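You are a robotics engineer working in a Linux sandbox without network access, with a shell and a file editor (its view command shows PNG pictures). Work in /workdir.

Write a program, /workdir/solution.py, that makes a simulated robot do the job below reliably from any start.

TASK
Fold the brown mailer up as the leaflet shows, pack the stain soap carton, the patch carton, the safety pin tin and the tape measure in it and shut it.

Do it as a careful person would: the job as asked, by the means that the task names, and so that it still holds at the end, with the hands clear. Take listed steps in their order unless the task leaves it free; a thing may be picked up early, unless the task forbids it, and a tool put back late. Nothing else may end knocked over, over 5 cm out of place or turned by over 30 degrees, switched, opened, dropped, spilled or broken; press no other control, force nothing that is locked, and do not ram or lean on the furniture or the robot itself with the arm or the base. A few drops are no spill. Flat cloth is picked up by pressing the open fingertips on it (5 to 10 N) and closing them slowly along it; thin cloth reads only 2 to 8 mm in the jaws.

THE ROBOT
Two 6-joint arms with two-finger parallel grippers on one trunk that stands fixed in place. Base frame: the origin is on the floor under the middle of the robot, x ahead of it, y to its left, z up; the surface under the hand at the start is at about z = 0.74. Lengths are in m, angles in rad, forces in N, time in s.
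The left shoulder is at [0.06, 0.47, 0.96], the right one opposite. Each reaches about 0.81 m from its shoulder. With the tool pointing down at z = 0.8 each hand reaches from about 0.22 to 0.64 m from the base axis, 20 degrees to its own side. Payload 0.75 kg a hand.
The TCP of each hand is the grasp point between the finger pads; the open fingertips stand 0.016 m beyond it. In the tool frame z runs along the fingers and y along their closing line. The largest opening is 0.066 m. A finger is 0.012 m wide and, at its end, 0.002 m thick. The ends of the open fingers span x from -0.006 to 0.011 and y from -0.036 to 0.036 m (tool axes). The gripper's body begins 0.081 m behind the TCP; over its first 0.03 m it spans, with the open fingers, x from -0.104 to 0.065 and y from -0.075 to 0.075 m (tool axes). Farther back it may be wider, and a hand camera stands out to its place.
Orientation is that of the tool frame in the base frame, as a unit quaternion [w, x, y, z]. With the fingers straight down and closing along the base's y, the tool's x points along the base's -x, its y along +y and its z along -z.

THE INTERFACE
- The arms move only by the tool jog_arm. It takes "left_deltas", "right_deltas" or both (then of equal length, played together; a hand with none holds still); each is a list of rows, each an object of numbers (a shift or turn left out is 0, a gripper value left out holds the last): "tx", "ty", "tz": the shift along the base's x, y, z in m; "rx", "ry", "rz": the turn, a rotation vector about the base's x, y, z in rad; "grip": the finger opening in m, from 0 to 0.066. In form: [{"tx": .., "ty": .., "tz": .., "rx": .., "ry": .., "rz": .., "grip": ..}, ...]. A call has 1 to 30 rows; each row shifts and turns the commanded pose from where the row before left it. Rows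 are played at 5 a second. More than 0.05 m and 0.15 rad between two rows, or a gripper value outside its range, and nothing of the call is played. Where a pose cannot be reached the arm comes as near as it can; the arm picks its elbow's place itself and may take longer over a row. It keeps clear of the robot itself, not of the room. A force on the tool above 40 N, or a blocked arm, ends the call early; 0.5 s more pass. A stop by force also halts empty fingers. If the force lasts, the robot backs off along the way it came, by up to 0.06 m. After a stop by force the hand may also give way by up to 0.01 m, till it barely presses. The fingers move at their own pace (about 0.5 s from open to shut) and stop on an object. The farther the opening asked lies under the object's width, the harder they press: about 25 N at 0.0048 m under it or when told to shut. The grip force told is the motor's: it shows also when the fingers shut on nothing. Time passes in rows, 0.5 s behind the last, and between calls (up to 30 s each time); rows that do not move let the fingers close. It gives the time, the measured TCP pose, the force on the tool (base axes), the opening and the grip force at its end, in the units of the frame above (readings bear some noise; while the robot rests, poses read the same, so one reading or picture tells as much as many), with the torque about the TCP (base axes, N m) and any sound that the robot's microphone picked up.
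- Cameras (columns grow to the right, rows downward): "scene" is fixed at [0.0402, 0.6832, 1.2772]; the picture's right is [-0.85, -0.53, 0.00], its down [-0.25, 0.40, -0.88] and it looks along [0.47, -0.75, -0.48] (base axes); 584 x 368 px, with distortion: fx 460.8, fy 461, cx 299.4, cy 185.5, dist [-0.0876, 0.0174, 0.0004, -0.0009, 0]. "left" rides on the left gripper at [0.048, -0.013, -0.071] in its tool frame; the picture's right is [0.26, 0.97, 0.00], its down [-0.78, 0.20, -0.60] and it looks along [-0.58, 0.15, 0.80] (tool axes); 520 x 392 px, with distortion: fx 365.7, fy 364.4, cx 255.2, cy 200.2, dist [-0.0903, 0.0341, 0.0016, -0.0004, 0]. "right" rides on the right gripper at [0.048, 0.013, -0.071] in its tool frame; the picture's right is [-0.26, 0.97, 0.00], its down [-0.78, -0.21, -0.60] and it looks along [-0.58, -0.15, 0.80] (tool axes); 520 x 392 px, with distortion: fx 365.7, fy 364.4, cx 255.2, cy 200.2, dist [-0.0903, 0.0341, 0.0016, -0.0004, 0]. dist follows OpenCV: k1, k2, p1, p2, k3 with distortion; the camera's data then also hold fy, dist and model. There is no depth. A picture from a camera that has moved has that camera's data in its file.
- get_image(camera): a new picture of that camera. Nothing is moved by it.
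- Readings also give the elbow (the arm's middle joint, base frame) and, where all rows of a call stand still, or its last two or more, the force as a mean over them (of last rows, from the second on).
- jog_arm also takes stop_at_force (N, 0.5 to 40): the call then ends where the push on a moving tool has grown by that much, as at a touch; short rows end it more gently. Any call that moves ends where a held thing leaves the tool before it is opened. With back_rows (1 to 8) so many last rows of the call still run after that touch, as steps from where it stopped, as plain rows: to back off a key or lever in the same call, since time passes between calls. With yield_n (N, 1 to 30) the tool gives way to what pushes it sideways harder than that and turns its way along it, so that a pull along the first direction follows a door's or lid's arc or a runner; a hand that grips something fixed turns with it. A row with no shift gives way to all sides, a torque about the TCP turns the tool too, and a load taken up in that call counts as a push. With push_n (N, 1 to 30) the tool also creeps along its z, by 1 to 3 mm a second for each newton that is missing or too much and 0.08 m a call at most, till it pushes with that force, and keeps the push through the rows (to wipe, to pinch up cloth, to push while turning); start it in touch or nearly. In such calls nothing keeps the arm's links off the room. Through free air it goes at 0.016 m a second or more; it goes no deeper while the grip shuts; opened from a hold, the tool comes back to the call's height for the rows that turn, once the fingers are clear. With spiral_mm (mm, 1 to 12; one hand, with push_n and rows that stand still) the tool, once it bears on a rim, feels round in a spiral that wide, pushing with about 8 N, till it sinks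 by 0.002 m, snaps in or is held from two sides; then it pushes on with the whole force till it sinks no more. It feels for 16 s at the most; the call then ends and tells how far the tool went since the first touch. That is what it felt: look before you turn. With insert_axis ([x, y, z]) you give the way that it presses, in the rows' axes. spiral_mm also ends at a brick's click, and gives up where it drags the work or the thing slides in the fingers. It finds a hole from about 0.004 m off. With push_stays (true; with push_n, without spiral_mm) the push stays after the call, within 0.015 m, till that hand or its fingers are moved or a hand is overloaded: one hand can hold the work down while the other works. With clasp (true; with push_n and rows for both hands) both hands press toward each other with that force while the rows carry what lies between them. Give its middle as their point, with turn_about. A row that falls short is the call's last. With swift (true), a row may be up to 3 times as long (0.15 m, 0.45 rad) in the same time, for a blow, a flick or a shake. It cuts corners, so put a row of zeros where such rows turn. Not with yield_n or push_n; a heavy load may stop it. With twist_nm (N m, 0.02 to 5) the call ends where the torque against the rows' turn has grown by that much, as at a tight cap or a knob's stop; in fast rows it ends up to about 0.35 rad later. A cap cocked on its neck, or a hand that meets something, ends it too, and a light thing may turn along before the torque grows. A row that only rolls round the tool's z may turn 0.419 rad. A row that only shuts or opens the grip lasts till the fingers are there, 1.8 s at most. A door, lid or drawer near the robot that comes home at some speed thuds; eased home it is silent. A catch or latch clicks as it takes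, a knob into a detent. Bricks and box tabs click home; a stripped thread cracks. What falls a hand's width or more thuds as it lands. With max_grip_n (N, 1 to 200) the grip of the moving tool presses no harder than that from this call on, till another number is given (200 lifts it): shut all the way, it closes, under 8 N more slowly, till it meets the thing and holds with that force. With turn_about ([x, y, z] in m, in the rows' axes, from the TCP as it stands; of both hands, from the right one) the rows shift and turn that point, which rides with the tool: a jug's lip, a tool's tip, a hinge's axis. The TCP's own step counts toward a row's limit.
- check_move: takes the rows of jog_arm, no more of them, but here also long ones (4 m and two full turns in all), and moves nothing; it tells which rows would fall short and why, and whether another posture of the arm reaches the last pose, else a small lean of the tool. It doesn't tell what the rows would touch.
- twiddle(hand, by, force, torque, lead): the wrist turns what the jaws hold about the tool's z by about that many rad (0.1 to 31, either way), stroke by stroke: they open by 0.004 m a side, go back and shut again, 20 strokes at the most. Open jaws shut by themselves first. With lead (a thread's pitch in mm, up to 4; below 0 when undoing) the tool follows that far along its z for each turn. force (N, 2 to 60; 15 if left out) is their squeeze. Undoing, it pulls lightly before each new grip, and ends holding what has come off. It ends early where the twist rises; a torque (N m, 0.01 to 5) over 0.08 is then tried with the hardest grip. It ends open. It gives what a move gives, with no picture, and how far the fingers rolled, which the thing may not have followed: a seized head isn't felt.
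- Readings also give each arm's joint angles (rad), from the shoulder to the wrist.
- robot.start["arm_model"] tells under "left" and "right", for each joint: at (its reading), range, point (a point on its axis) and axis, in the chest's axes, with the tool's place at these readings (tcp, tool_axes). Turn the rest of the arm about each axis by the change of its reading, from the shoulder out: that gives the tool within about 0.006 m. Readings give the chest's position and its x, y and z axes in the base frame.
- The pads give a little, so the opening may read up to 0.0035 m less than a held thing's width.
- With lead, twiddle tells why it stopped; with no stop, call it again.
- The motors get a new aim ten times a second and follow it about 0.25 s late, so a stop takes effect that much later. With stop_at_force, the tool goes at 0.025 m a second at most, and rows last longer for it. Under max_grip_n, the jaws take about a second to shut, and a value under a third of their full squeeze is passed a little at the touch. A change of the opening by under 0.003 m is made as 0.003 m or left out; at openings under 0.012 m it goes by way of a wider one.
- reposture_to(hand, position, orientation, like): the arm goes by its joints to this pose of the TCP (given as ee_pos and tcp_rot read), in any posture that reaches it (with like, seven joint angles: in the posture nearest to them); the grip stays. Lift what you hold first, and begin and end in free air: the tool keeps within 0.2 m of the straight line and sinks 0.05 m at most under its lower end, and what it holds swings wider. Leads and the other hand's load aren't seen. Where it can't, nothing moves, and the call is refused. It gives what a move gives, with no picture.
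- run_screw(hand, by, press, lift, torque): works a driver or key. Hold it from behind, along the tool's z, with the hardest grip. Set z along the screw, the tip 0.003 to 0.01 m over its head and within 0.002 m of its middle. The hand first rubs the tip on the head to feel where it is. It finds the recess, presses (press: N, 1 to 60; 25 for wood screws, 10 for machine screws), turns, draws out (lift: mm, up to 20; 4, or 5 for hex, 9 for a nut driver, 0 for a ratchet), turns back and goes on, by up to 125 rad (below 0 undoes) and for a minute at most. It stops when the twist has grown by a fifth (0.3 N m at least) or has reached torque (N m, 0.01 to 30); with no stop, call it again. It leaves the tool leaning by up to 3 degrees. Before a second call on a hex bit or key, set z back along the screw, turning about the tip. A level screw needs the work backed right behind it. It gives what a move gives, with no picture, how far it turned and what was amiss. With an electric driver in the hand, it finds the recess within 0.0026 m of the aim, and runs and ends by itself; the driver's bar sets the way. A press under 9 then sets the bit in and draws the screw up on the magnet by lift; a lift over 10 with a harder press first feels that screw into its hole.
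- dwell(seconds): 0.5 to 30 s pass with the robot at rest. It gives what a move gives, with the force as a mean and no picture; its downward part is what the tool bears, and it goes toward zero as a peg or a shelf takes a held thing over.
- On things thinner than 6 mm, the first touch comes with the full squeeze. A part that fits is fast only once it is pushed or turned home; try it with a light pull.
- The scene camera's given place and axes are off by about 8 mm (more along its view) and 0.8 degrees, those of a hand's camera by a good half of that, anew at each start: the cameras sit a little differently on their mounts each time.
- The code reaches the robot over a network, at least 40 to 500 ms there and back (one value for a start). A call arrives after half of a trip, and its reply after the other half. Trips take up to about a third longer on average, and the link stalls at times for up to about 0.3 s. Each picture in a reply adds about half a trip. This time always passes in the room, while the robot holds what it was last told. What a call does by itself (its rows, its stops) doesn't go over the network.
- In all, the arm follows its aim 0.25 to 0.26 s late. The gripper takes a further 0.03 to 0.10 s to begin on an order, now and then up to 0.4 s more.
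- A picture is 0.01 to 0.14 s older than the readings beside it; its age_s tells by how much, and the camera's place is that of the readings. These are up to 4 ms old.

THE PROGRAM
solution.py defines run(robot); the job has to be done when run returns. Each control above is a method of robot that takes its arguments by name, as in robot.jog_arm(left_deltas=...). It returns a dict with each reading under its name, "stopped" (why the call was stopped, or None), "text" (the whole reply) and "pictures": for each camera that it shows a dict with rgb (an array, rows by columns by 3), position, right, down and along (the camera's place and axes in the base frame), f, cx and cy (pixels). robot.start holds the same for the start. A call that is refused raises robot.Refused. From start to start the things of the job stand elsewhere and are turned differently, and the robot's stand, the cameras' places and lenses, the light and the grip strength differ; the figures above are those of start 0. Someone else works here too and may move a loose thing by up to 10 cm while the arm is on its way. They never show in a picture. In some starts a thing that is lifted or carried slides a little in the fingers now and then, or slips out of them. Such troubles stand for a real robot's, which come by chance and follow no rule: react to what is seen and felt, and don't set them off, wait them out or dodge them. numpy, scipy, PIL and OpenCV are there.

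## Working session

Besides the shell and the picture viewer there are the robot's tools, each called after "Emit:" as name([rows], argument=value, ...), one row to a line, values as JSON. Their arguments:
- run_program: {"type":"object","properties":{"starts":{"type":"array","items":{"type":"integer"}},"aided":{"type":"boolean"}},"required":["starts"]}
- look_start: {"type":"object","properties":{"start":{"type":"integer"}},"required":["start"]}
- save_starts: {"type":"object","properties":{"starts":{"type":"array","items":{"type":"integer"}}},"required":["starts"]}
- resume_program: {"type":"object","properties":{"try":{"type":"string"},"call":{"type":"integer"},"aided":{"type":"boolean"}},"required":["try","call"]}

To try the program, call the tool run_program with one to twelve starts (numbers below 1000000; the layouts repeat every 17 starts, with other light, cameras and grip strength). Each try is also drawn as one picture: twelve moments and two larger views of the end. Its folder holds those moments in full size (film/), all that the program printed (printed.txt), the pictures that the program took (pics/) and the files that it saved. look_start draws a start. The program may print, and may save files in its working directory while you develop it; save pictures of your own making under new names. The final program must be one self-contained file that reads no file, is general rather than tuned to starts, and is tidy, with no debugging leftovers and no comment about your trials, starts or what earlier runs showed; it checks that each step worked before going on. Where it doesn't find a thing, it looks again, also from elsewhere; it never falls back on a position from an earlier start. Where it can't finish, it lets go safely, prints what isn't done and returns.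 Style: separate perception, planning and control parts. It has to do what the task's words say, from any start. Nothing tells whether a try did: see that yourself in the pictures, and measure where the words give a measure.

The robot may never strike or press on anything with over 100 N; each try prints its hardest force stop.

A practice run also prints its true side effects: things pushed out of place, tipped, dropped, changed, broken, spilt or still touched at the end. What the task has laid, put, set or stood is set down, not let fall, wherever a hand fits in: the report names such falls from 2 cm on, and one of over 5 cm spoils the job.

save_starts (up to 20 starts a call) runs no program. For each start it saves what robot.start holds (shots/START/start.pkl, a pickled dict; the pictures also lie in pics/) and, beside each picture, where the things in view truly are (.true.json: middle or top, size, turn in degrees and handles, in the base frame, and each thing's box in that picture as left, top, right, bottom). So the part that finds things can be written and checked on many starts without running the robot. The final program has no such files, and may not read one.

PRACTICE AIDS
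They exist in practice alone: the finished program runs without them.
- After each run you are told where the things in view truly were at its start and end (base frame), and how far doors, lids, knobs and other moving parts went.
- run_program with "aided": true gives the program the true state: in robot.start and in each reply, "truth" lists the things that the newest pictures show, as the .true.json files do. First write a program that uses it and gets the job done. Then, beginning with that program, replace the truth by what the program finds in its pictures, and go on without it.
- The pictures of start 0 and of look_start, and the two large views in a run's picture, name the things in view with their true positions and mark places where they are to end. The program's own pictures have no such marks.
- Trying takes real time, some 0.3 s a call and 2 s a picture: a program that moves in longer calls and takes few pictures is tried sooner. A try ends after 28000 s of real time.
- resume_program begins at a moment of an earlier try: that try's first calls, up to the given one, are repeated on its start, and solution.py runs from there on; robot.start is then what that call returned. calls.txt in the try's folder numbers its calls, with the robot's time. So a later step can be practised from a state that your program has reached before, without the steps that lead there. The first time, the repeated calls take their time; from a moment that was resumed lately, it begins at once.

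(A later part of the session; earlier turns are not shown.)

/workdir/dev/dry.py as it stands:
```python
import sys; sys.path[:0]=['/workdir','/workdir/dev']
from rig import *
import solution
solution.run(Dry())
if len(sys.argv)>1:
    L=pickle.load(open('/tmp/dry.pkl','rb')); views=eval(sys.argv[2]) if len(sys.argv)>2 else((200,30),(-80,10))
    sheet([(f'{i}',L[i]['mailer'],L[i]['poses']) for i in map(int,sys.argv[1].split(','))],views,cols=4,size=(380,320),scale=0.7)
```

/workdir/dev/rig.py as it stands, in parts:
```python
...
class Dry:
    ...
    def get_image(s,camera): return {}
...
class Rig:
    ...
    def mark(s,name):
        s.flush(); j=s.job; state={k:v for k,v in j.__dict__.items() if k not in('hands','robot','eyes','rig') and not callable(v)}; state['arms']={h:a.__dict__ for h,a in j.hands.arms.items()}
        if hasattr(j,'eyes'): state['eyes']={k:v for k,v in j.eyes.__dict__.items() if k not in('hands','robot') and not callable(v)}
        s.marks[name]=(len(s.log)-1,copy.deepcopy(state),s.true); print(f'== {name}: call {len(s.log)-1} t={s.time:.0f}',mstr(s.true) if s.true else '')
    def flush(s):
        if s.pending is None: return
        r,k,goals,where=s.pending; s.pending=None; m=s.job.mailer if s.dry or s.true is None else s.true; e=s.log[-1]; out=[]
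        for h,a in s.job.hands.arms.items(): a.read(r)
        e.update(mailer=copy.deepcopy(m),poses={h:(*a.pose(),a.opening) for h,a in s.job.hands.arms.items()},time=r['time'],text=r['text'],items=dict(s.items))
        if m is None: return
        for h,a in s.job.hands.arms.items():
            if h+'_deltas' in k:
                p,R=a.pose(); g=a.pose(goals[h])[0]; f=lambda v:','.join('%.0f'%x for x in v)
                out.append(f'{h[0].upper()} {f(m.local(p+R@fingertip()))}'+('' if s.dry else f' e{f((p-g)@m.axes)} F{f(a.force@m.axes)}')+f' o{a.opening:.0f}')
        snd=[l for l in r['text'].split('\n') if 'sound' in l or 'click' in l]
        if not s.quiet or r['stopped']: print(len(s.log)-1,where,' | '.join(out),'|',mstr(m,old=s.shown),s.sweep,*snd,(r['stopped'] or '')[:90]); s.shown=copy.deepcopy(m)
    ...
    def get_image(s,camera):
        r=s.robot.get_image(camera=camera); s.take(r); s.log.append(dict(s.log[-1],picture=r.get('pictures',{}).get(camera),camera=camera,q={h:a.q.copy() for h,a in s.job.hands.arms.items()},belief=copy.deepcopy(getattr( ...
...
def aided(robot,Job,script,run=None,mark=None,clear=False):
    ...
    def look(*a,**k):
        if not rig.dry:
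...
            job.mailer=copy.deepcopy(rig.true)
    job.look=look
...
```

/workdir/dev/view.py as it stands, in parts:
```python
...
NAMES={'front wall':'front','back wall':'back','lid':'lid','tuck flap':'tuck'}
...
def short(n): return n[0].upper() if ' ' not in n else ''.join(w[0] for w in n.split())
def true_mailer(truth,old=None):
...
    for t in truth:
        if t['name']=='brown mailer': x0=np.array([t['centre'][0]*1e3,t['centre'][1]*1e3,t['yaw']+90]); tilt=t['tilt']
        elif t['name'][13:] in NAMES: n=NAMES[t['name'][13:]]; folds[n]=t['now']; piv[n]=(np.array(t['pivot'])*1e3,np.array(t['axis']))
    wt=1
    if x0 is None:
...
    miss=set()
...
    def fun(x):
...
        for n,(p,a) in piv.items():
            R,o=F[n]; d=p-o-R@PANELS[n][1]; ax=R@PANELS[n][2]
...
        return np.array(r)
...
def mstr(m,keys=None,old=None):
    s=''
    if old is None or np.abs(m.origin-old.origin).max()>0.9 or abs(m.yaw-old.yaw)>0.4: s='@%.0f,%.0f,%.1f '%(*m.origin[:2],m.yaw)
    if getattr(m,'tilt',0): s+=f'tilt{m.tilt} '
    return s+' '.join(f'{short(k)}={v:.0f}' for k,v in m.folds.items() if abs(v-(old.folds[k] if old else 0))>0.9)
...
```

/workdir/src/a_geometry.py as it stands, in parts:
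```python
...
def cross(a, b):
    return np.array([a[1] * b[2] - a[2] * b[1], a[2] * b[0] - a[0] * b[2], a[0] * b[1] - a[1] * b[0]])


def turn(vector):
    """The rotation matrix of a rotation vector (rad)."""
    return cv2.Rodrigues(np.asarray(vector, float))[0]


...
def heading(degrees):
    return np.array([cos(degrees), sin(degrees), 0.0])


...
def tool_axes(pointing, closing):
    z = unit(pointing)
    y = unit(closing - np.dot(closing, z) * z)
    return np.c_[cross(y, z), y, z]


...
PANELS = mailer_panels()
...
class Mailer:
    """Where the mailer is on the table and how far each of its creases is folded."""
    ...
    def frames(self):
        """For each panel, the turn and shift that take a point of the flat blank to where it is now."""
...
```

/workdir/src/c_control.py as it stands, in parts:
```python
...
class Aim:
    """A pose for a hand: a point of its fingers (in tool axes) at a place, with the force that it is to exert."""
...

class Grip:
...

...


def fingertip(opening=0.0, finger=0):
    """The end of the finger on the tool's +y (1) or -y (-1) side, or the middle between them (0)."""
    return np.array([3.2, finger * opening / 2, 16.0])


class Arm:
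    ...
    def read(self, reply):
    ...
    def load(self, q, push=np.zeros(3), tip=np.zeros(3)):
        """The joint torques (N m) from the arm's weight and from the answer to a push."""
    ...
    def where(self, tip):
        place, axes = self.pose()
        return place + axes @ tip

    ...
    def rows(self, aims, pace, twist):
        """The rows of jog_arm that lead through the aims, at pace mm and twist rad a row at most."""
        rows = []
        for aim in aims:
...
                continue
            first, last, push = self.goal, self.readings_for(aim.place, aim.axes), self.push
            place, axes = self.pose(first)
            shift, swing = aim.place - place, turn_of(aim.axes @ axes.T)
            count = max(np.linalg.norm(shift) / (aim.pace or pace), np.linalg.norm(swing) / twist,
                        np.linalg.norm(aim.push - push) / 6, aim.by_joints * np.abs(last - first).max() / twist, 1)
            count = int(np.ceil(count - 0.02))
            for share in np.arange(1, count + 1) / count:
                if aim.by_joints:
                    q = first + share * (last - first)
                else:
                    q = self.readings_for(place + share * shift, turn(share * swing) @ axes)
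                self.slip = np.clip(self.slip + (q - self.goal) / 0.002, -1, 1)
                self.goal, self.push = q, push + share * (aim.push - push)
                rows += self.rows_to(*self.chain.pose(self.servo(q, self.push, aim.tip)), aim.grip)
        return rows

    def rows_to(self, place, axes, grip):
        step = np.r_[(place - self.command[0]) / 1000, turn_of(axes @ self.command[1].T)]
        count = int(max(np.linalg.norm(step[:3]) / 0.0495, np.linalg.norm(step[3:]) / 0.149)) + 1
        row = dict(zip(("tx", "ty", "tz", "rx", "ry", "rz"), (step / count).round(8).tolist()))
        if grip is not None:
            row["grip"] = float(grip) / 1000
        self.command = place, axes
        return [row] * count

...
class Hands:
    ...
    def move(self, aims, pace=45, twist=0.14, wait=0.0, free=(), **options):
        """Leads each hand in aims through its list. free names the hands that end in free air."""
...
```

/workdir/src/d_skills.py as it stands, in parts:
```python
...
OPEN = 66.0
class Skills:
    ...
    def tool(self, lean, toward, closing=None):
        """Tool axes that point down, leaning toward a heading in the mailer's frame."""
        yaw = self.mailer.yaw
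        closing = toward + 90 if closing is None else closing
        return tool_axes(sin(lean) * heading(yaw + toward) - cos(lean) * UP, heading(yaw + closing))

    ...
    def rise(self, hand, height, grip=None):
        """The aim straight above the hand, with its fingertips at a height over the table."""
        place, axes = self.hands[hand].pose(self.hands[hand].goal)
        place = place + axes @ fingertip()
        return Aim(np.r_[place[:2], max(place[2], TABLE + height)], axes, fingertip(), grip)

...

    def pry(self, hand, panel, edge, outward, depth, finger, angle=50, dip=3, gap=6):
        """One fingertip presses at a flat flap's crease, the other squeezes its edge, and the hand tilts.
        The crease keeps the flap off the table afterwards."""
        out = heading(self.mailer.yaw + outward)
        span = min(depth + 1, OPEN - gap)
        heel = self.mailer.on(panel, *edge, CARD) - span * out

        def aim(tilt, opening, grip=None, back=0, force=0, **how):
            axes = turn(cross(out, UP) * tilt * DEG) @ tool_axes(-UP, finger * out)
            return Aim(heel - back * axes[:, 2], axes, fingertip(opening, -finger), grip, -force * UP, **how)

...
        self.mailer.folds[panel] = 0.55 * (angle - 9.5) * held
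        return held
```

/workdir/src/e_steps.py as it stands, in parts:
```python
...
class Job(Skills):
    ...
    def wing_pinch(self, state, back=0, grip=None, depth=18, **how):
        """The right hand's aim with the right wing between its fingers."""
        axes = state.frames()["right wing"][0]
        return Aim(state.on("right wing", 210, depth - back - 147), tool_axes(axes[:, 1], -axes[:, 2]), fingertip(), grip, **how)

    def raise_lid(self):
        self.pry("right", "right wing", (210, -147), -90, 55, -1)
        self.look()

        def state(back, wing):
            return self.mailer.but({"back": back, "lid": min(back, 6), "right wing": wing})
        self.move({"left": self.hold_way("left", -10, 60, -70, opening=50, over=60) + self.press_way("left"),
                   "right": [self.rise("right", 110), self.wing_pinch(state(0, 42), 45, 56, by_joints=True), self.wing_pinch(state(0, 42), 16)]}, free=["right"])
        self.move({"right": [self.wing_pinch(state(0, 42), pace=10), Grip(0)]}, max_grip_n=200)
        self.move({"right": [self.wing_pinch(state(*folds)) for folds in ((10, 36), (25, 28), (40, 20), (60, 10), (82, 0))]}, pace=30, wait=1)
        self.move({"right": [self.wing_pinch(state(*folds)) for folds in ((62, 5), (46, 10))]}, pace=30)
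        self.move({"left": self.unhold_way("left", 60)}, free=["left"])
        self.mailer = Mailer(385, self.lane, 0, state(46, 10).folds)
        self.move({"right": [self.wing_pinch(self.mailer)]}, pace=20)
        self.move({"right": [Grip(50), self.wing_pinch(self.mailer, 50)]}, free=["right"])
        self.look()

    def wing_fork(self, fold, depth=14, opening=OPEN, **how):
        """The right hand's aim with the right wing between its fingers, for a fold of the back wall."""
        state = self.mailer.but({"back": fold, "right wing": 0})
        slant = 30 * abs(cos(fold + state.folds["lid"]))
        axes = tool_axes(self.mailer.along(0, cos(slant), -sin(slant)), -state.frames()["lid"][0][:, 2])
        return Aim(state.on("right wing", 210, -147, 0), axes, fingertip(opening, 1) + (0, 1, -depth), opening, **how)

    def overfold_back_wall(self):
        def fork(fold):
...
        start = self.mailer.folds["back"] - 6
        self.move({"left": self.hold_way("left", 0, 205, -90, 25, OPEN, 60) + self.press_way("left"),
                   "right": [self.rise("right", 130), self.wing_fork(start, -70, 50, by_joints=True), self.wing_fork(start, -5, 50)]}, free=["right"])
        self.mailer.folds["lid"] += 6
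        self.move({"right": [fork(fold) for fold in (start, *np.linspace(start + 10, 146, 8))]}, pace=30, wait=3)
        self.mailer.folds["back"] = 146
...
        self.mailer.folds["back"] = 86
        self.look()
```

Emit:
resume_program(try="runs/022_start0", call=7, aided=true)

```text
start 0: the program ran to its end; ended at 78 s after 21 calls; force stops 0; side effects: kit mailer left inner is still touched; picture: runs/024_start0/film.png
truly, at the start (base frame, m): brown mailer middle [0.346, -0.151, 0.741], turned -104.0 degrees; stain soap carton middle [0.353, 0.232, 0.757], turned 0.0 degrees; brown mailer inside top [0.35, -0.152, 0.743], turned -104.0 degrees; patch carton middle [0.475, 0.148, 0.756], turned 0.0 degrees; safety pin tin middle [0.353, 0.148, 0.757], turned -90.0 degrees; tape measure middle [0.477, 0.232, 0.756], turned 0.0 degrees; brown mailer front wall middle [0.251, -0.127, 0.741], turned to 0.0 degrees (shut 90.0, open 0.0); brown mailer left outer wall middle [0.379, -0.02, 0.741], turned to 0.0 degrees (shut 90.0, open 0.0); brown mailer back wall middle [0.441, -0.174, 0.741], turned to -0.0 degrees (shut 90.0, open 0.0); brown mailer left front ear middle [0.283, -0.002, 0.741], turned to -0.0 degrees (shut 90.0, open 0.0); brown mailer left wall top middle [0.387, 0.014, 0.741], turned to 0.0 degrees (shut 90.0, open 0.0); brown mailer left back ear middle [0.471, -0.048, 0.741], turned to 0.0 degrees (shut 90.0, open 0.0); brown mailer left inner wall middle [0.395, 0.047, 0.741], turned to 0.0 degrees (shut 90.0, open 0.0); brown mailer right outer wall middle [0.314, -0.282, 0.741], turned to 0.0 degrees (shut 90.0, open 0.0); brown mailer right back ear middle [0.409, -0.3, 0.741], turned to 0.0 degrees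 (shut 90.0, open 0.0); brown mailer right wall top middle [0.305, -0.316, 0.741], turned to 0.0 degrees (shut 90.0, open 0.0)
truly, at the end (base frame, m): brown mailer middle [0.4, -0.202, 0.742], turned -103.0 degrees; stain soap carton middle [0.353, 0.232, 0.757], turned 0.0 degrees; brown mailer inside top [0.404, -0.203, 0.743], turned -103.0 degrees; patch carton middle [0.475, 0.148, 0.756], turned 0.0 degrees; safety pin tin middle [0.353, 0.148, 0.757], turned -90.0 degrees; tape measure middle [0.477, 0.232, 0.756], turned 0.0 degrees; brown mailer left inner wall middle [0.448, -0.003, 0.741], turned to 0.1 degrees (shut 90.0, open 0.0); brown mailer left wall top middle [0.44, -0.037, 0.741], turned to -0.1 degrees (shut 90.0, open 0.0); brown mailer left outer wall middle [0.431, -0.07, 0.742], turned to -0.0 degrees (shut 90.0, open 0.0); brown mailer right lid wing middle [0.47, -0.337, 0.867], turned to 9.8 degrees (shut 90.0, open 0.0); brown mailer left back ear middle [0.504, -0.093, 0.77], turned to -1.3 degrees (shut 90.0, open 0.0); brown mailer left front ear middle [0.336, -0.053, 0.746], turned to 1.2 degrees (shut 90.0, open 0.0); brown mailer right back ear middle [0.444, -0.346, 0.77], turned to -1.3 degrees (shut 90.0, open 0.0); brown mailer right inner wall middle [0.352, -0.4, 0.742], turned to 0.2 degrees (shut 90.0, open 0.0); brown mailer right wall top middle [0.36, -0.367, 0.742], turned to 0.1 degrees (shut 90.0, open 0.0); brown mailer right outer wall middle [0.369, -0.333, 0.742], turned to 0.0 degrees (shut 90.0, open 0.0)
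truly, parts that move: brown mailer front wall turns from 90 (shut) to 0 (open) degrees: 0 at the start, 0 to 6.9 on the way, 6.9 at the end; brown mailer left outer wall turns from 90 (shut) to 0 (open) degrees: 0 at the start, 0 to 1.3 on the way, -0 at the end; brown mailer back wall turns from 90 (shut) to 0 (open) degrees: -0 at the start, -0.4 to 75.8 on the way, 29.3 at the end; brown mailer left front ear turns from 90 (shut) to 0 (open) degrees: -0 at the start, -0 to 1.3 on the way, 1.2 at the end; brown mailer left wall top turns from 90 (shut) to 0 (open) degrees: 0 at the start, -0.1 to 0.4 on the way, -0.1 at the end; brown mailer left back ear turns from 90 (shut) to 0 (open) degrees: 0 at the start, -1.6 to 0.8 on the way, -1.3 at the end; brown mailer left inner wall turns from 90 (shut) to 0 (open) degrees: 0 at the start, 0 to 0.4 on the way, 0.1 at the end; brown mailer right outer wall turns from 90 (shut) to 0 (open) degrees: 0 at the start, 0 to 0 on the way, 0 at the end
8 pry R 208,-125,14 e-2,-2,1 F1,1,2 o62 |   
9 pry R 205,-119,2 e-4,-1,0 F-6,-3,14 o50 | @314,-185,-4.0   
10 pry R 206,-107,24 e-4,0,-0 F-6,-4,12 | rw=52  
11 pry R 206,-110,57 e-5,0,-2 F-6,-6,2 o62 | @315,-148,-3.4 tilt5 L=-2 rw=23  
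12 raise_lid L -31,52,1 e-1,0,-2 F-3,5,9 o50 | R 186,-123,47 e-16,-2,11 F6,1,-3 o56 | @330,-143,-8.1 L=0 lfe=1 rbe=1 rw=21  
13 raise_lid L -30,52,1 e-1,-0,-2 F-1,3,7 | R 205,-120,39 e-1,1,2 F-3,-0,1 o56 |   
14 raise_lid R 204,-113,26 e2,-1,-1 F-3,-0,2 o2 | @331,-143,-7.3 B=1 rw=41  
15 raise_lid R 91,-119,141 e1,-0,-3 F3,2,-6 | @322,-146,-12.0 tilt1 F=1 B=76 L=9 rw=-7  
16 raise_lid R 154,-118,114 e-2,-1,-1 F-4,0,1 | @327,-144,-9.4 tilt1 B=48 L=4 rw=4  
17 raise_lid L -32,58,64 e-1,-3,1 F6,-7,-2 | @327,-144,-9.0 tilt1   
18 raise_lid R 155,-119,114 e-1,-1,0 F-3,1,2 | @396,-197,-5.1 tilt2 B=46 rw=6  
19 raise_lid R 177,-146,118 e0,-1,-1 F-1,1,-2 o40 | @388,-202,-11.0 B=32 L=0  
== carried: call 19 t=49 @388,-202,-11.0 F=1 B=32 lfe=1 rbe=1 rw=7
20 script R 177,-146,149 e1,-1,-1 F4,-1,-2 |   
21 pry R -104,-45,16 e-1,-0,1 F1,1,1 o66 |   
22 pry R -100,-48,1 e-1,-3,-2 F-2,-1,8 o56 | @386,-202,-10.9 F=-0  
23 pry R -87,-49,22 e-1,-5,-5 F-3,-2,2 | @385,-203,-10.9 F=6  
24 pry R -76,-49,61 e1,-1,-1 F0,-0,-2 o66 | @412,-203,-10.8 tilt10 B=29  
== front: call 24 t=62 @412,-203,-10.8 tilt10 F=7 B=29 lfe=1 rw=7
25 overfold_b L 1,204,4 e-0,-1,1 F-4,1,7 o66 | R 185,-139,81 e-3,1,1 F0,-0,2 o52 | @411,-203,-10.8   
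26 overfold_b R -41,-135,57 e4,-2,0 F3,0,2 o22 | @401,-201,-13.2 lbe=-1 rbe=-1 rw=29  
27 overfold_b R -42,-135,57 e3,-2,0 F2,-0,2 |   
28 overfold_b R 60,-176,142 e2,-2,-2 F-3,0,2 o40 | rw=10  
== back: call 28 t=78 @400,-201,-13.3 F=7 B=29 lfe=1 lbe=-1 rbe=-1 rw=10
```

```bash
cd /workdir && python3 - <<'E'
s=open('src/c_control.py').read()
s=s.replace('''        rows = []
        for aim in aims:
''','''        rows = []
        for aim in aims:
            if isinstance(aim, Grip):
                rows += self.rows_to(*self.command, aim.opening)
                continue
''')
s=s.replace('''def fingertip(''','''class Grip:
    """The hand stands still until its fingers have reached an opening or met something."""

    def __init__(self, opening):
        self.opening = opening


def fingertip(''')
s=s.replace("row = dict(zip((\"tx\", \"ty\", \"tz\", \"rx\", \"ry\", \"rz\"), (step / count).tolist()))","row = dict(zip((\"tx\", \"ty\", \"tz\", \"rx\", \"ry\", \"rz\"), (step / count).round(8).tolist()))")
open('src/c_control.py','w').write(s)
s=open('src/d_skills.py').read()
a=s.index('        wide = span + gap')
s=s[:a]+'''        arm, wide = self.hands[hand], span + gap
        self.move({hand: [aim(-dip, wide, wide, 75, by_joints=True), aim(-dip, wide, back=10, pace=30), aim(-dip, wide, pace=6),
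                          aim(-dip, wide, force=20), aim(-dip, span - 3, span - 18, force=20)]}, wait=0.6, max_grip_n=8)
        caught = arm.opening
        heel = arm.where(fingertip(caught, -finger))
        self.move({hand: [aim(-dip, caught, force=20), aim(angle, caught, force=20)]}, wait=0.6)
        held = arm.opening > caught - 2.5
        self.move({hand: [Grip(wide), aim(angle, caught, back=8), aim(angle, caught, back=50)]}, free=[hand])
        self.mailer.folds[panel] = 0.55 * (angle - 9.5) * held
        return held
'''
open('src/d_skills.py','w').write(s)
s=open('src/e_steps.py').read()
s=s.replace('''[self.wing_pinch(state(0, 42), pace=10), self.wing_pinch(state(0, 42), grip=0)]}, wait=0.6, max_grip_n=25)''','''[self.wing_pinch(state(0, 42), pace=10), Grip(0)]}, max_grip_n=200)''')
s=s.replace('''[self.wing_pinch(self.mailer, grip=40), self.wing_pinch(self.mailer, 4), self.wing_pinch(self.mailer, 50)]''','''[Grip(50), self.wing_pinch(self.mailer, 50)]''')
s=s.replace("return self.wing_fork(fold, 22, np.interp(fold, (50, 90), (50, 20)))","return self.wing_fork(fold, np.interp(fold, (30, 70), (30, 48)), np.interp(fold, (50, 90), (50, 22)))")
s=s.replace("[self.wing_fork(92, 22, 40), self.wing_fork(90, -30, 40)]","[self.wing_fork(92, 48, 40), self.wing_fork(90, -30, 40)]")
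open('src/e_steps.py','w').write(s)
s=open('dev/view.py').read()
a=s.index('def true_mailer'); b=s.index('def mstr')
s=s[:a]+'''def true_mailer(truth,old=None):
    folds=dict(old.folds) if old else {}; piv={}; x0=None; tilt=0
    for t in truth:
        if t['name']=='brown mailer': x0=np.array([t['centre'][0]*1e3,t['centre'][1]*1e3,t['yaw']+90]); tilt=t['tilt']
        elif t['name'][13:] in NAMES: n=NAMES[t['name'][13:]]; folds[n]=t['now']; piv[n]=(np.array(t['pivot'])*1e3,np.array(t['axis']))
    wt=1
    if x0 is None:
        if not old: return None
        x0=np.r_[old.origin[:2],old.yaw]; wt=0.02
    miss=set()
    for n in piv:
        p=PANELS[n][0]
        while p!='base':
            if p not in piv: miss.add(p)
            p=PANELS[p][0]
    miss=sorted(miss); f0=np.array([folds.get(n,0) for n in miss])
    def make(x): return Mailer(*x[:3],folds|dict(zip(miss,x[3:])))
    def fun(x):
        F=make(x).frames(); r=list((x[:3]-x0)*wt)+list((x[3:]-f0)*0.01)
        for n,(p,a) in piv.items():
            R,o=F[n]; d=p-o-R@PANELS[n][1]; ax=R@PANELS[n][2]
            r+=list(d-ax*(d@ax))+list(np.cross(ax,a)*50)
        return np.array(r)
    m=make(least_squares(fun,np.r_[x0,f0],max_nfev=8).x); m.tilt=tilt; m.listed=set(piv)|set(miss); return m
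'''+s[b:]
open('dev/view.py','w').write(s)
s=open('dev/rig.py').read()
s=s.replace("        if not rig.dry: job.mailer=copy.deepcopy(rig.true)","        if not rig.dry:\n            for c in a or ('scene',): rig.get_image(c)\n            job.mailer=copy.deepcopy(rig.true)")
s=s.replace("(f' o{a.opening:.0f}' if any('grip' in w for w in k[h+'_deltas']) else '')","f' o{a.opening:.0f}'")
open('dev/rig.py','w').write(s)
E
python3 dev/dry.py 2>&1 | grep -E "~|rror|back"; python3 - <<'E'
import sys,time; sys.path[:0]=['/workdir/src','/workdir/dev']
from view import *
import json
t=pickle.load(open('/workdir/runs/017_start0/log.pkl','rb'))
r=[x for _,x in t if 'truth' in x][-1]
t0=time.process_time(); m=true_mailer(r['truth'],Mailer(300,-200,0)); print(mstr(m),time.process_time()-t0); print([x for x in r['truth'] if 'ear' in x['name']][0])
E
```

```text
10 pry R 210,-72,49 o62 |  r.fing+1~L:-5@0 
23 pry R -52,-45,51 o66 |  r.fing+1~base:-6@0 
24 overfold_b L 0,205,3 o66 | R 152,-145,117 o50 | F=22 r.rail~rw:1@6 
27 overfold_b R 31,-177,142 o40 | B=146 r.fing+1~rw:-3@0 r.fing-1~rw:-7@1 
== back: call 27 t=62 @313,-185,-3.7 
@347,-165,-12.6 rbe=54 0.010819903999999991
{'name': 'brown mailer left back ear', 'centre': [0.47, -0.059, 0.742], 'handles': [[0.471, -0.035, 0.742]], 'moves': 'turns', 'axis': [0.98, -0.22, 0.0], 'pivot': [0.465, -0.089, 0.741], 'now': 0.0, 'shut_open': [90.0, 0.0]}
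```

Emit:
resume_program(try="runs/022_start0", call=7, aided=true)

```text
start 0: the program ran to its end; ended at 80 s after 24 calls; force stops 0; side effects: kit mailer right dust is still touched; kit mailer left inner is still touched; picture: runs/025_start0/film.png
truly, at the start (base frame, m): brown mailer middle [0.346, -0.151, 0.741], turned -104.0 degrees; stain soap carton middle [0.353, 0.232, 0.757], turned 0.0 degrees; brown mailer inside top [0.35, -0.152, 0.743], turned -104.0 degrees; patch carton middle [0.475, 0.148, 0.756], turned 0.0 degrees; safety pin tin middle [0.353, 0.148, 0.757], turned -90.0 degrees; tape measure middle [0.477, 0.232, 0.756], turned 0.0 degrees; brown mailer front wall middle [0.251, -0.127, 0.741], turned to 0.0 degrees (shut 90.0, open 0.0); brown mailer left outer wall middle [0.379, -0.02, 0.741], turned to 0.0 degrees (shut 90.0, open 0.0); brown mailer back wall middle [0.441, -0.174, 0.741], turned to -0.0 degrees (shut 90.0, open 0.0); brown mailer left front ear middle [0.283, -0.002, 0.741], turned to -0.0 degrees (shut 90.0, open 0.0); brown mailer left wall top middle [0.387, 0.014, 0.741], turned to 0.0 degrees (shut 90.0, open 0.0); brown mailer left back ear middle [0.471, -0.048, 0.741], turned to 0.0 degrees (shut 90.0, open 0.0); brown mailer left inner wall middle [0.395, 0.047, 0.741], turned to 0.0 degrees (shut 90.0, open 0.0); brown mailer right outer wall middle [0.314, -0.282, 0.741], turned to 0.0 degrees (shut 90.0, open 0.0); brown mailer right back ear middle [0.409, -0.3, 0.741], turned to 0.0 degrees (shut 90.0, open 0.0); brown mailer right wall top middle [0.305, -0.316, 0.741], turned to 0.0 degrees (shut 90.0, open 0.0)
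truly, at the end (base frame, m): brown mailer middle [0.416, -0.2, 0.742], turned -103.0 degrees; stain soap carton middle [0.353, 0.232, 0.757], turned 0.0 degrees; patch carton middle [0.475, 0.148, 0.756], turned 0.0 degrees; safety pin tin middle [0.353, 0.148, 0.757], turned -90.0 degrees; tape measure middle [0.477, 0.232, 0.756], turned 0.0 degrees; brown mailer right lid wing middle [0.38, -0.311, 0.845], turned to 4.2 degrees (shut 90.0, open 0.0); brown mailer left inner wall middle [0.463, -0.002, 0.741], turned to 0.1 degrees (shut 90.0, open 0.0); brown mailer left wall top middle [0.455, -0.035, 0.742], turned to -0.1 degrees (shut 90.0, open 0.0); brown mailer left outer wall middle [0.447, -0.069, 0.742], turned to 0.0 degrees (shut 90.0, open 0.0); brown mailer left back ear middle [0.497, -0.087, 0.768], turned to -0.8 degrees (shut 90.0, open 0.0); brown mailer right back ear middle [0.437, -0.339, 0.768], turned to -0.8 degrees (shut 90.0, open 0.0); brown mailer right outer wall middle [0.384, -0.332, 0.742], turned to 0.1 degrees (shut 90.0, open 0.0); brown mailer right wall top middle [0.376, -0.366, 0.742], turned to 0.0 degrees (shut 90.0, open 0.0); brown mailer lid middle [0.409, -0.199, 0.845], turned to 14.2 degrees (shut 90.0, open 0.0); brown mailer left lid wing middle [0.435, -0.086, 0.847], turned to 0.2 degrees (shut 90.0, open 0.0); brown mailer left front ear middle [0.352, -0.052, 0.745], turned to 1.3 degrees (shut 90.0, open 0.0)
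truly, parts that move: brown mailer front wall turns from 90 (shut) to 0 (open) degrees: 0 at the start, 0 to 5.9 on the way, 5.9 at the end; brown mailer left outer wall turns from 90 (shut) to 0 (open) degrees: 0 at the start, -0.2 to 1.3 on the way, 0 at the end; brown mailer back wall turns from 90 (shut) to 0 (open) degrees: -0 at the start, -0.4 to 74.6 on the way, 29.2 at the end; brown mailer left front ear turns from 90 (shut) to 0 (open) degrees: -0 at the start, -0 to 1.4 on the way, 1.3 at the end; brown mailer left wall top turns from 90 (shut) to 0 (open) degrees: 0 at the start, -0.1 to 0.6 on the way, -0.1 at the end; brown mailer left back ear turns from 90 (shut) to 0 (open) degrees: 0 at the start, -12.8 to 0.4 on the way, -0.8 at the end; brown mailer left inner wall turns from 90 (shut) to 0 (open) degrees: 0 at the start, 0 to 0.5 on the way, 0.1 at the end; brown mailer right outer wall turns from 90 (shut) to 0 (open) degrees: 0 at the start, 0 to 0.1 on the way, 0.1 at the end
d L -37,44,2 e-0,-1,-1 F-1,2,8 o50 | R 183,-124,48 e-17,-3,11 F4,1,-3 o56 | @332,-137,-9.9 L=-0 lfe=1 lo=1 rw=22  
14 raise_lid L -37,44,2 e-0,-1,-1 F-1,2,9 o50 | R 203,-120,39 e-1,0,2 F-4,-0,1 o56 |   
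15 raise_lid R 201,-113,26 e1,-2,-1 F-4,-1,2 o2 | @333,-137,-9.1 B=1 L=1 rw=41  
16 raise_lid R 94,-120,140 e0,-0,-4 F3,3,-5 o2 | @321,-141,-14.8 tilt2 F=2 B=75 L=9 rw=-10  
17 raise_lid R 154,-119,113 e-2,-1,-2 F-4,-1,1 o2 | @328,-138,-11.6 tilt1 B=48 L=4 rw=3  
18 raise_lid L -37,51,64 e1,-3,1 F4,-7,-2 o50 | tilt1   
19 raise_lid R 156,-119,113 e-1,-2,-1 F-5,0,2 o2 | @400,-191,-8.1 tilt2 B=46 rw=4  
20 raise_lid R 176,-152,120 e1,-4,1 F-1,1,-3 o50 | @395,-195,-12.6 B=31 L=0  
== carried: call 21 t=50 @395,-195,-12.6 F=1 B=31 lfe=1 rw=5
22 script R 176,-152,151 e2,-4,1 F5,-0,-3 o50 |   
23 pry R -100,-49,1 e-3,-4,-2 F-1,-2,10 o57 | @394,-195,-12.6 F=0  
24 pry R -100,-48,1 e-3,-4,-2 F-2,-2,10 o57 |   
25 pry R -84,-48,20 e1,-3,-4 F-1,-1,6 o41 | @389,-198,-12.6 F=5  
26 pry R -84,-50,56 e-1,-2,-0 F-0,0,-2 o66 | @425,-202,-12.4 tilt11 F=6 B=29  
== front: call 27 t=64 @424,-202,-12.4 tilt8 F=6 B=29 lfe=1 rw=5
28 overfold_b L 4,202,3 e-0,-3,0 F-0,-1,8 o66 | R 190,-137,80 e-1,3,1 F-0,-1,1 o52 | @421,-201,-12.3   
29 overfold_b R 55,-108,49 e7,1,3 F5,2,5 o23 | @318,-177,-13.2 F=0 B=23 L=26 lbe=-9 rbe=-9 rw=0  
30 overfold_b R 54,-108,47 e5,1,2 F4,1,4 o23 | B=17 L=25 lbe=-13 rbe=-13  
31 overfold_b R -12,-104,98 e-61,71,-42 F-0,-0,1 o22 | @416,-200,-13.5 F=6 B=118 L=14 lbe=-1 rbe=-1 rw=4  stopped in row 4 (right hand): the held thing left the tool; the commanded pose is now the
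ig.py", line 90, in aided
    try: script(job,rig)
         ~~~~~~^^^^^^^^^
  File "solution.py", line 8, in script
    j.overfold_back_wall(); rig.mark('back')
    ~~~~~~~~~~~~~~~~~~~~^^
  File "/workdir/src/e_steps.py", line 45, in overfold_back_wall
    self.move({"right": [fork(fold) for fold in (130, 112)] + [self.wing_fork(92, 48, 40), self.wing_fork(90, -30, 40)]}, pace=30, free=["right"])
    ~~~~~~~~~^^^^^^^^^^^^^^^^^^^^^^^^^^^^^^^^^^^^^^^^^^^^^^^^^^^^^^^^^^^^^^^^^^^^^^^^^^^^^^^^^^^^^^^^^^^^^^^^^^^^^^^^^^^^^^^^^^^^^^^^^^^^^^^^^^^^^
  File "/workdir/src/d_skills.py", line 14, in move
    return self.hands.move(aims, **options)
           ~~~~~~~~~~~~~~~^^^^^^^^^^^^^^^^^
  File "/workdir/src/c_control.py", line 154, in move
    raise Trouble(reply["stopped"])
c_control.Trouble: stopped in row 4 (right hand): the held thing left the tool; the commanded pose is now the measured one
```

```bash
cd /workdir && head -8 runs/025_start0/printed.txt; cat runs/025_start0/calls.txt | cut -c1-200 | sed -n 8,14p; ls runs/025_start0/film; python3 - <<'E'
import sys,time; sys.path[:0]=['/workdir/src','/workdir/dev']
from view import *
L=load(25)
print(L[10]['text'][:300]); print(L[11]['text'])
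E
```

```text
9 pry R 207,-120,1 e-3,-3,-0 F-3,-3,14 o49 |   
10 pry R 207,-108,24 e1,3,3 F3,2,14 o48 | rw=52  
11 pry R 206,-110,52 e-5,1,-1 F-6,-5,1 o62 | @311,-148,-3.4 tilt4 L=-2 lo=5 rw=23  
13 raise_lid L -37,44,2 e-0,-1,-1 F-1,2,8 o50 | R 183,-124,48 e-17,-3,11 F4,1,-3 o56 | @332,-137,-9.9 L=-0 lfe=1 lo=1 rw=22  
14 raise_lid L -37,44,2 e-0,-1,-1 F-1,2,9 o50 | R 203,-120,39 e-1,0,2 F-4,-0,1 o56 |   
15 raise_lid R 201,-113,26 e1,-2,-1 F-4,-1,2 o2 | @333,-137,-9.1 B=1 L=1 rw=41  
16 raise_lid R 94,-120,140 e0,-0,-4 F3,3,-5 o2 | @321,-141,-14.8 tilt2 F=2 B=75 L=9 rw=-10  
17 raise_lid R 154,-119,113 e-2,-1,-2 F-4,-1,1 o2 | @328,-138,-11.6 tilt1 B=48 L=4 rw=3  
8 15.7 s get_image
9 19.8 s jog_arm
10 23.4 s jog_arm
11 25.6 s jog_arm
12 25.9 s get_image
13 32.9 s jog_arm
14 35.1 s jog_arm
00_15s.png
01_16s.png
02_23s.png
03_26s.png
04_33s.png
05_42s.png
06_50s.png
07_58s.png
08_64s.png
09_65s.png
10_76s.png
11_80s.png
time: 23.4
left_ee_pos: [0.303, 0.2028, 0.8999]
left_tcp_rot: [0.145, 0.363, 0.917, -0.077]
left_wrist_force: [0.9, -2.5, -1.9]
left_mean force: [1.52, -2.08, -1.02]
left_moment: [-0.02, -0.04, 0.0]
left_opening: 0.03
left_grasp_force: 0.0
left_joint angles: [0.826, -0.028, 0.0, 2.211, 0.023, 0.628,
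time: 25.6
left_ee_pos: [0.3029, 0.203, 0.8999]
left_tcp_rot: [0.145, 0.363, 0.917, -0.077]
left_wrist_force: [0.8, -1.9, -1.4]
left_moment: [0.0, -0.01, 0.04]
left_opening: 0.03
left_grasp_force: 0.0
left_joint angles: [0.826, -0.028, 0.0, 2.213, 0.023, 0.628, 0.054]
left_elbow: [0.095, 0.433, 1.2618]
right_ee_pos: [0.5104, -0.2571, 0.7976]
right_tcp_rot: [0.0, 0.013, 0.914, -0.407]
right_wrist_force: [-6.4, -4.5, 0.7]
right_moment: [-0.09, -0.15, -0.01]
right_opening: 0.0624
right_grasp_force: 0.1
right_joint angles: [0.674, 1.133, 0.0, 0.784, -0.628, 1.791, 0.745]
right_elbow: [0.2919, -0.2851, 1.033]
right joints allow a turn about the tool's z of: [2.269, -3.665]
chest position: [0.0001, 0.0, 0.9599]
chest axes: [[1.0, 0.0, 0.0], [0.0, 1.0, 0.0], [0.0, 0.0, 1.0]]
```

View /workdir/runs/025_start0/film.png

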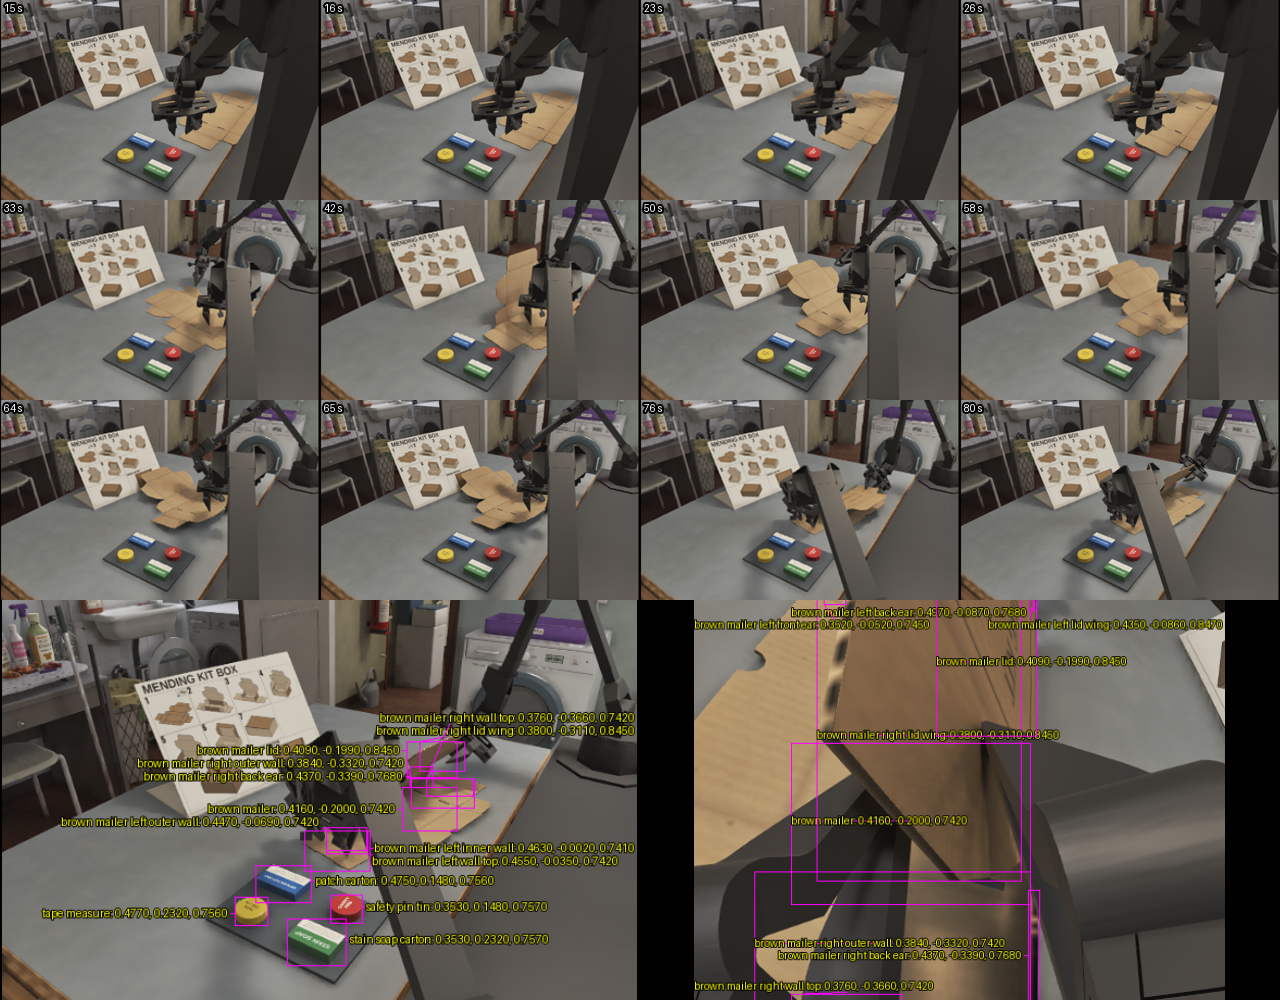

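```bash
cd /workdir && cat > solution.py <<'E'
import cv2
def run(robot):
    r=robot.get_image(camera='right'); cv2.imwrite('stuck.png',cv2.resize(r['pictures']['right']['rgb'][...,::-1],None,fx=2,fy=2,interpolation=cv2.INTER_CUBIC))
    print([t for t in r['truth'] if 'right lid wing' in t['name'] or t['name'].endswith('lid')])
E
```

```text
(no output)
```

Emit:
resume_program(try="runs/025_start0", call=11, aided=true)

```text
start 0: the program ran to its end; ended at 26 s after 1 calls; force stops 0; side effects: kit mailer lid is still touched; picture: runs/026_start0/film.png
truly, at the start (base frame, m): brown mailer middle [0.346, -0.151, 0.741], turned -104.0 degrees; stain soap carton middle [0.353, 0.232, 0.757], turned 0.0 degrees; brown mailer inside top [0.35, -0.152, 0.743], turned -104.0 degrees; patch carton middle [0.475, 0.148, 0.756], turned 0.0 degrees; safety pin tin middle [0.353, 0.148, 0.757], turned -90.0 degrees; tape measure middle [0.477, 0.232, 0.756], turned 0.0 degrees; brown mailer front wall middle [0.251, -0.127, 0.741], turned to 0.0 degrees (shut 90.0, open 0.0); brown mailer left outer wall middle [0.379, -0.02, 0.741], turned to 0.0 degrees (shut 90.0, open 0.0); brown mailer back wall middle [0.441, -0.174, 0.741], turned to -0.0 degrees (shut 90.0, open 0.0); brown mailer left front ear middle [0.283, -0.002, 0.741], turned to -0.0 degrees (shut 90.0, open 0.0); brown mailer left wall top middle [0.387, 0.014, 0.741], turned to 0.0 degrees (shut 90.0, open 0.0); brown mailer left back ear middle [0.471, -0.048, 0.741], turned to 0.0 degrees (shut 90.0, open 0.0); brown mailer left inner wall middle [0.395, 0.047, 0.741], turned to 0.0 degrees (shut 90.0, open 0.0); brown mailer right outer wall middle [0.314, -0.282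, 0.741], turned to 0.0 degrees (shut 90.0, open 0.0); brown mailer right back ear middle [0.409, -0.3, 0.741], turned to 0.0 degrees (shut 90.0, open 0.0); brown mailer right wall top middle [0.305, -0.316, 0.741], turned to 0.0 degrees (shut 90.0, open 0.0)
truly, at the end (base frame, m): brown mailer middle [0.31, -0.147, 0.754], turned -94.0 degrees; stain soap carton middle [0.353, 0.232, 0.757], turned 0.0 degrees; brown mailer inside top [0.314, -0.148, 0.756], turned -94.0 degrees; patch carton middle [0.475, 0.148, 0.756], turned 0.0 degrees; safety pin tin middle [0.353, 0.148, 0.757], turned -90.0 degrees; tape measure middle [0.477, 0.232, 0.756], turned 0.0 degrees; brown mailer right lid wing middle [0.499, -0.272, 0.776], turned to 23.3 degrees (shut 90.0, open 0.0); brown mailer lid middle [0.504, -0.159, 0.763], turned to -2.1 degrees (shut 90.0, open 0.0); brown mailer right back ear middle [0.399, -0.283, 0.764], turned to 0.1 degrees (shut 90.0, open 0.0); brown mailer tuck flap middle [0.597, -0.165, 0.765], turned to 0.1 degrees (shut 90.0, open 0.0); brown mailer back wall middle [0.408, -0.153, 0.76], turned to -0.4 degrees (shut 90.0, open 0.0); goods board middle [0.415, 0.19, 0.744], turned -90.0 degrees; brown mailer left inner wall middle [0.323, 0.056, 0.747], turned to 0.0 degrees (shut 90.0, open 0.0); brown mailer right outer wall middle [0.302, -0.282, 0.758], turned to 0.0 degrees (shut 90.0, open 0.0); brown mailer left lid wing middle [0.513, -0.044, 0.759], turned to 0.0 degrees (shut 90.0, open 0.0); brown mailer right wall top middle [0.3, -0.317, 0.76], turned to 0.0 degrees (shut 90.0, open 0.0)
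truly, parts that move: brown mailer front wall turns from 90 (shut) to 0 (open) degrees: 0 at the start, 0 to 0 on the way, 0 at the end; brown mailer left outer wall turns from 90 (shut) to 0 (open) degrees: 0 at the start, 0 to 0 on the way, 0 at the end; brown mailer back wall turns from 90 (shut) to 0 (open) degrees: -0 at the start, -0.4 to -0 on the way, -0.4 at the end; brown mailer left front ear turns from 90 (shut) to 0 (open) degrees: -0 at the start, -0 to -0 on the way, -0 at the end; brown mailer left wall top turns from 90 (shut) to 0 (open) degrees: 0 at the start, 0 to 0 on the way, 0 at the end; brown mailer left back ear turns from 90 (shut) to 0 (open) degrees: 0 at the start, 0 to 0 on the way, 0 at the end; brown mailer left inner wall turns from 90 (shut) to 0 (open) degrees: 0 at the start, 0 to 0 on the way, 0 at the end; brown mailer right outer wall turns from 90 (shut) to 0 (open) degrees: 0 at the start, 0 to 0 on the way, 0 at the end
[{'name': 'brown mailer right lid wing', 'centre': [0.499, -0.272, 0.776], 'handles': [[0.512, -0.293, 0.786]], 'moves': 'turns', 'axis': [-1.0, 0.06, -0.02], 'pivot': [0.497, -0.251, 0.766], 'now': 23.3, 'shut_open': [90.0, 0.0]}, {'name': 'brown mailer lid', 'centre': [0.504, -0.159, 0.763], 'moves': 'turns', 'axis': [-0.06, -1.0, 0.03], 'pivot': [0.439, -0.155, 0.762], 'now': -2.1, 'shut_open': [90.0, 0.0]}]
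```

View /workdir/runs/026_start0/stuck.png

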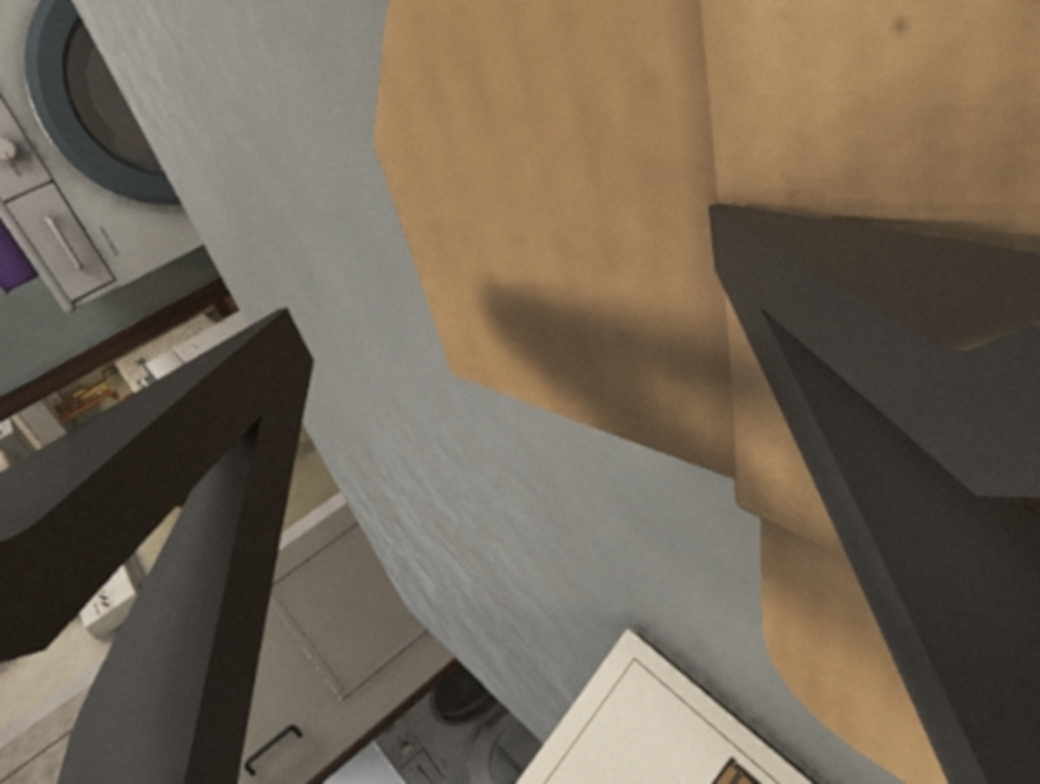

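```bash
cd /workdir && python3 - <<'E'
s=open('src/d_skills.py').read()
a=s.index('    def pry(')
s=s[:a]+'''    def pry(self, hand, panel, edge, outward, depth, finger, angle=45, dip=3, gap=6, force=15, squeeze=7):
        """One fingertip presses at a flat flap's crease, the other squeezes its edge, and the hand tilts.
        The crease keeps the flap off the table afterwards."""
        out = heading(self.mailer.yaw + outward)
        span = min(depth + 1, OPEN - gap)
        heel = self.mailer.on(panel, *edge, CARD) - span * out

        def aim(tilt, opening, grip=None, up=0, force=0, **how):
            axes = turn(cross(out, UP) * tilt * DEG) @ tool_axes(-UP, finger * out)
            return Aim(heel + up * UP, axes, fingertip(opening, -finger), grip, -force * UP, **how)

        arm, wide = self.hands[hand], span + gap
        self.move({hand: [aim(-dip, wide, wide, 75, by_joints=True), aim(-dip, wide, up=10, pace=30), aim(-dip, wide, pace=6),
                          aim(-dip, wide, force=force), aim(-dip, span - 3, span - 18, force=force)]}, wait=0.6, max_grip_n=squeeze)
        caught = arm.opening
        heel = arm.where(fingertip(caught, -finger))
        self.move({hand: [aim(-dip, caught, force=force), aim(angle, caught, force=force)]}, wait=0.4)
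        held = arm.opening > caught - 2.5
        self.move({hand: [aim(0.6 * angle, caught, force=3), aim(0.6 * angle, wide, wide, 1), Grip(wide),
                          aim(0.6 * angle, wide, up=8), aim(0.6 * angle, wide, up=60)]}, free=[hand])
        self.mailer.folds[panel] = 0.55 * (angle - 9.5) * held
        return held
'''
open('src/d_skills.py','w').write(s)
E
cat > solution.py <<'E'
import sys; sys.path[:0]=['/workdir/src','/workdir/dev']
from rig import *
from e_steps import *
def script(j,rig):
    def upd():
        if not rig.dry: j.mailer=copy.deepcopy(rig.true)
    upd(); j.pry('right','right wing',(210,-147),-90,55,-1); upd()
    j.pry('right','right back ear',(91,-160.8),-90,60.8,-1); upd()
    j.pry('right','right inner',(0,-232.4),-90,59.3,-1); upd()
    j.move({'left':[Aim(np.array([300,330,950.]),j.tool(10,0),by_joints=True)],'right':[j.rise('right',130)]})
    j.pry('right','left inner',(0,232.4),90,59.3,1); upd()
    j.pry('right','left back ear',(91,160.8),90,60.8,1); j.look()
    rig.mark('end')
def run(robot): aided(robot,Job,script,22,'ready')
E
python3 dev/dry.py 2>&1 | grep -E "~|rror|=="
```

```text
== end: call 23 t=50 @313,-185,-3.7 
```

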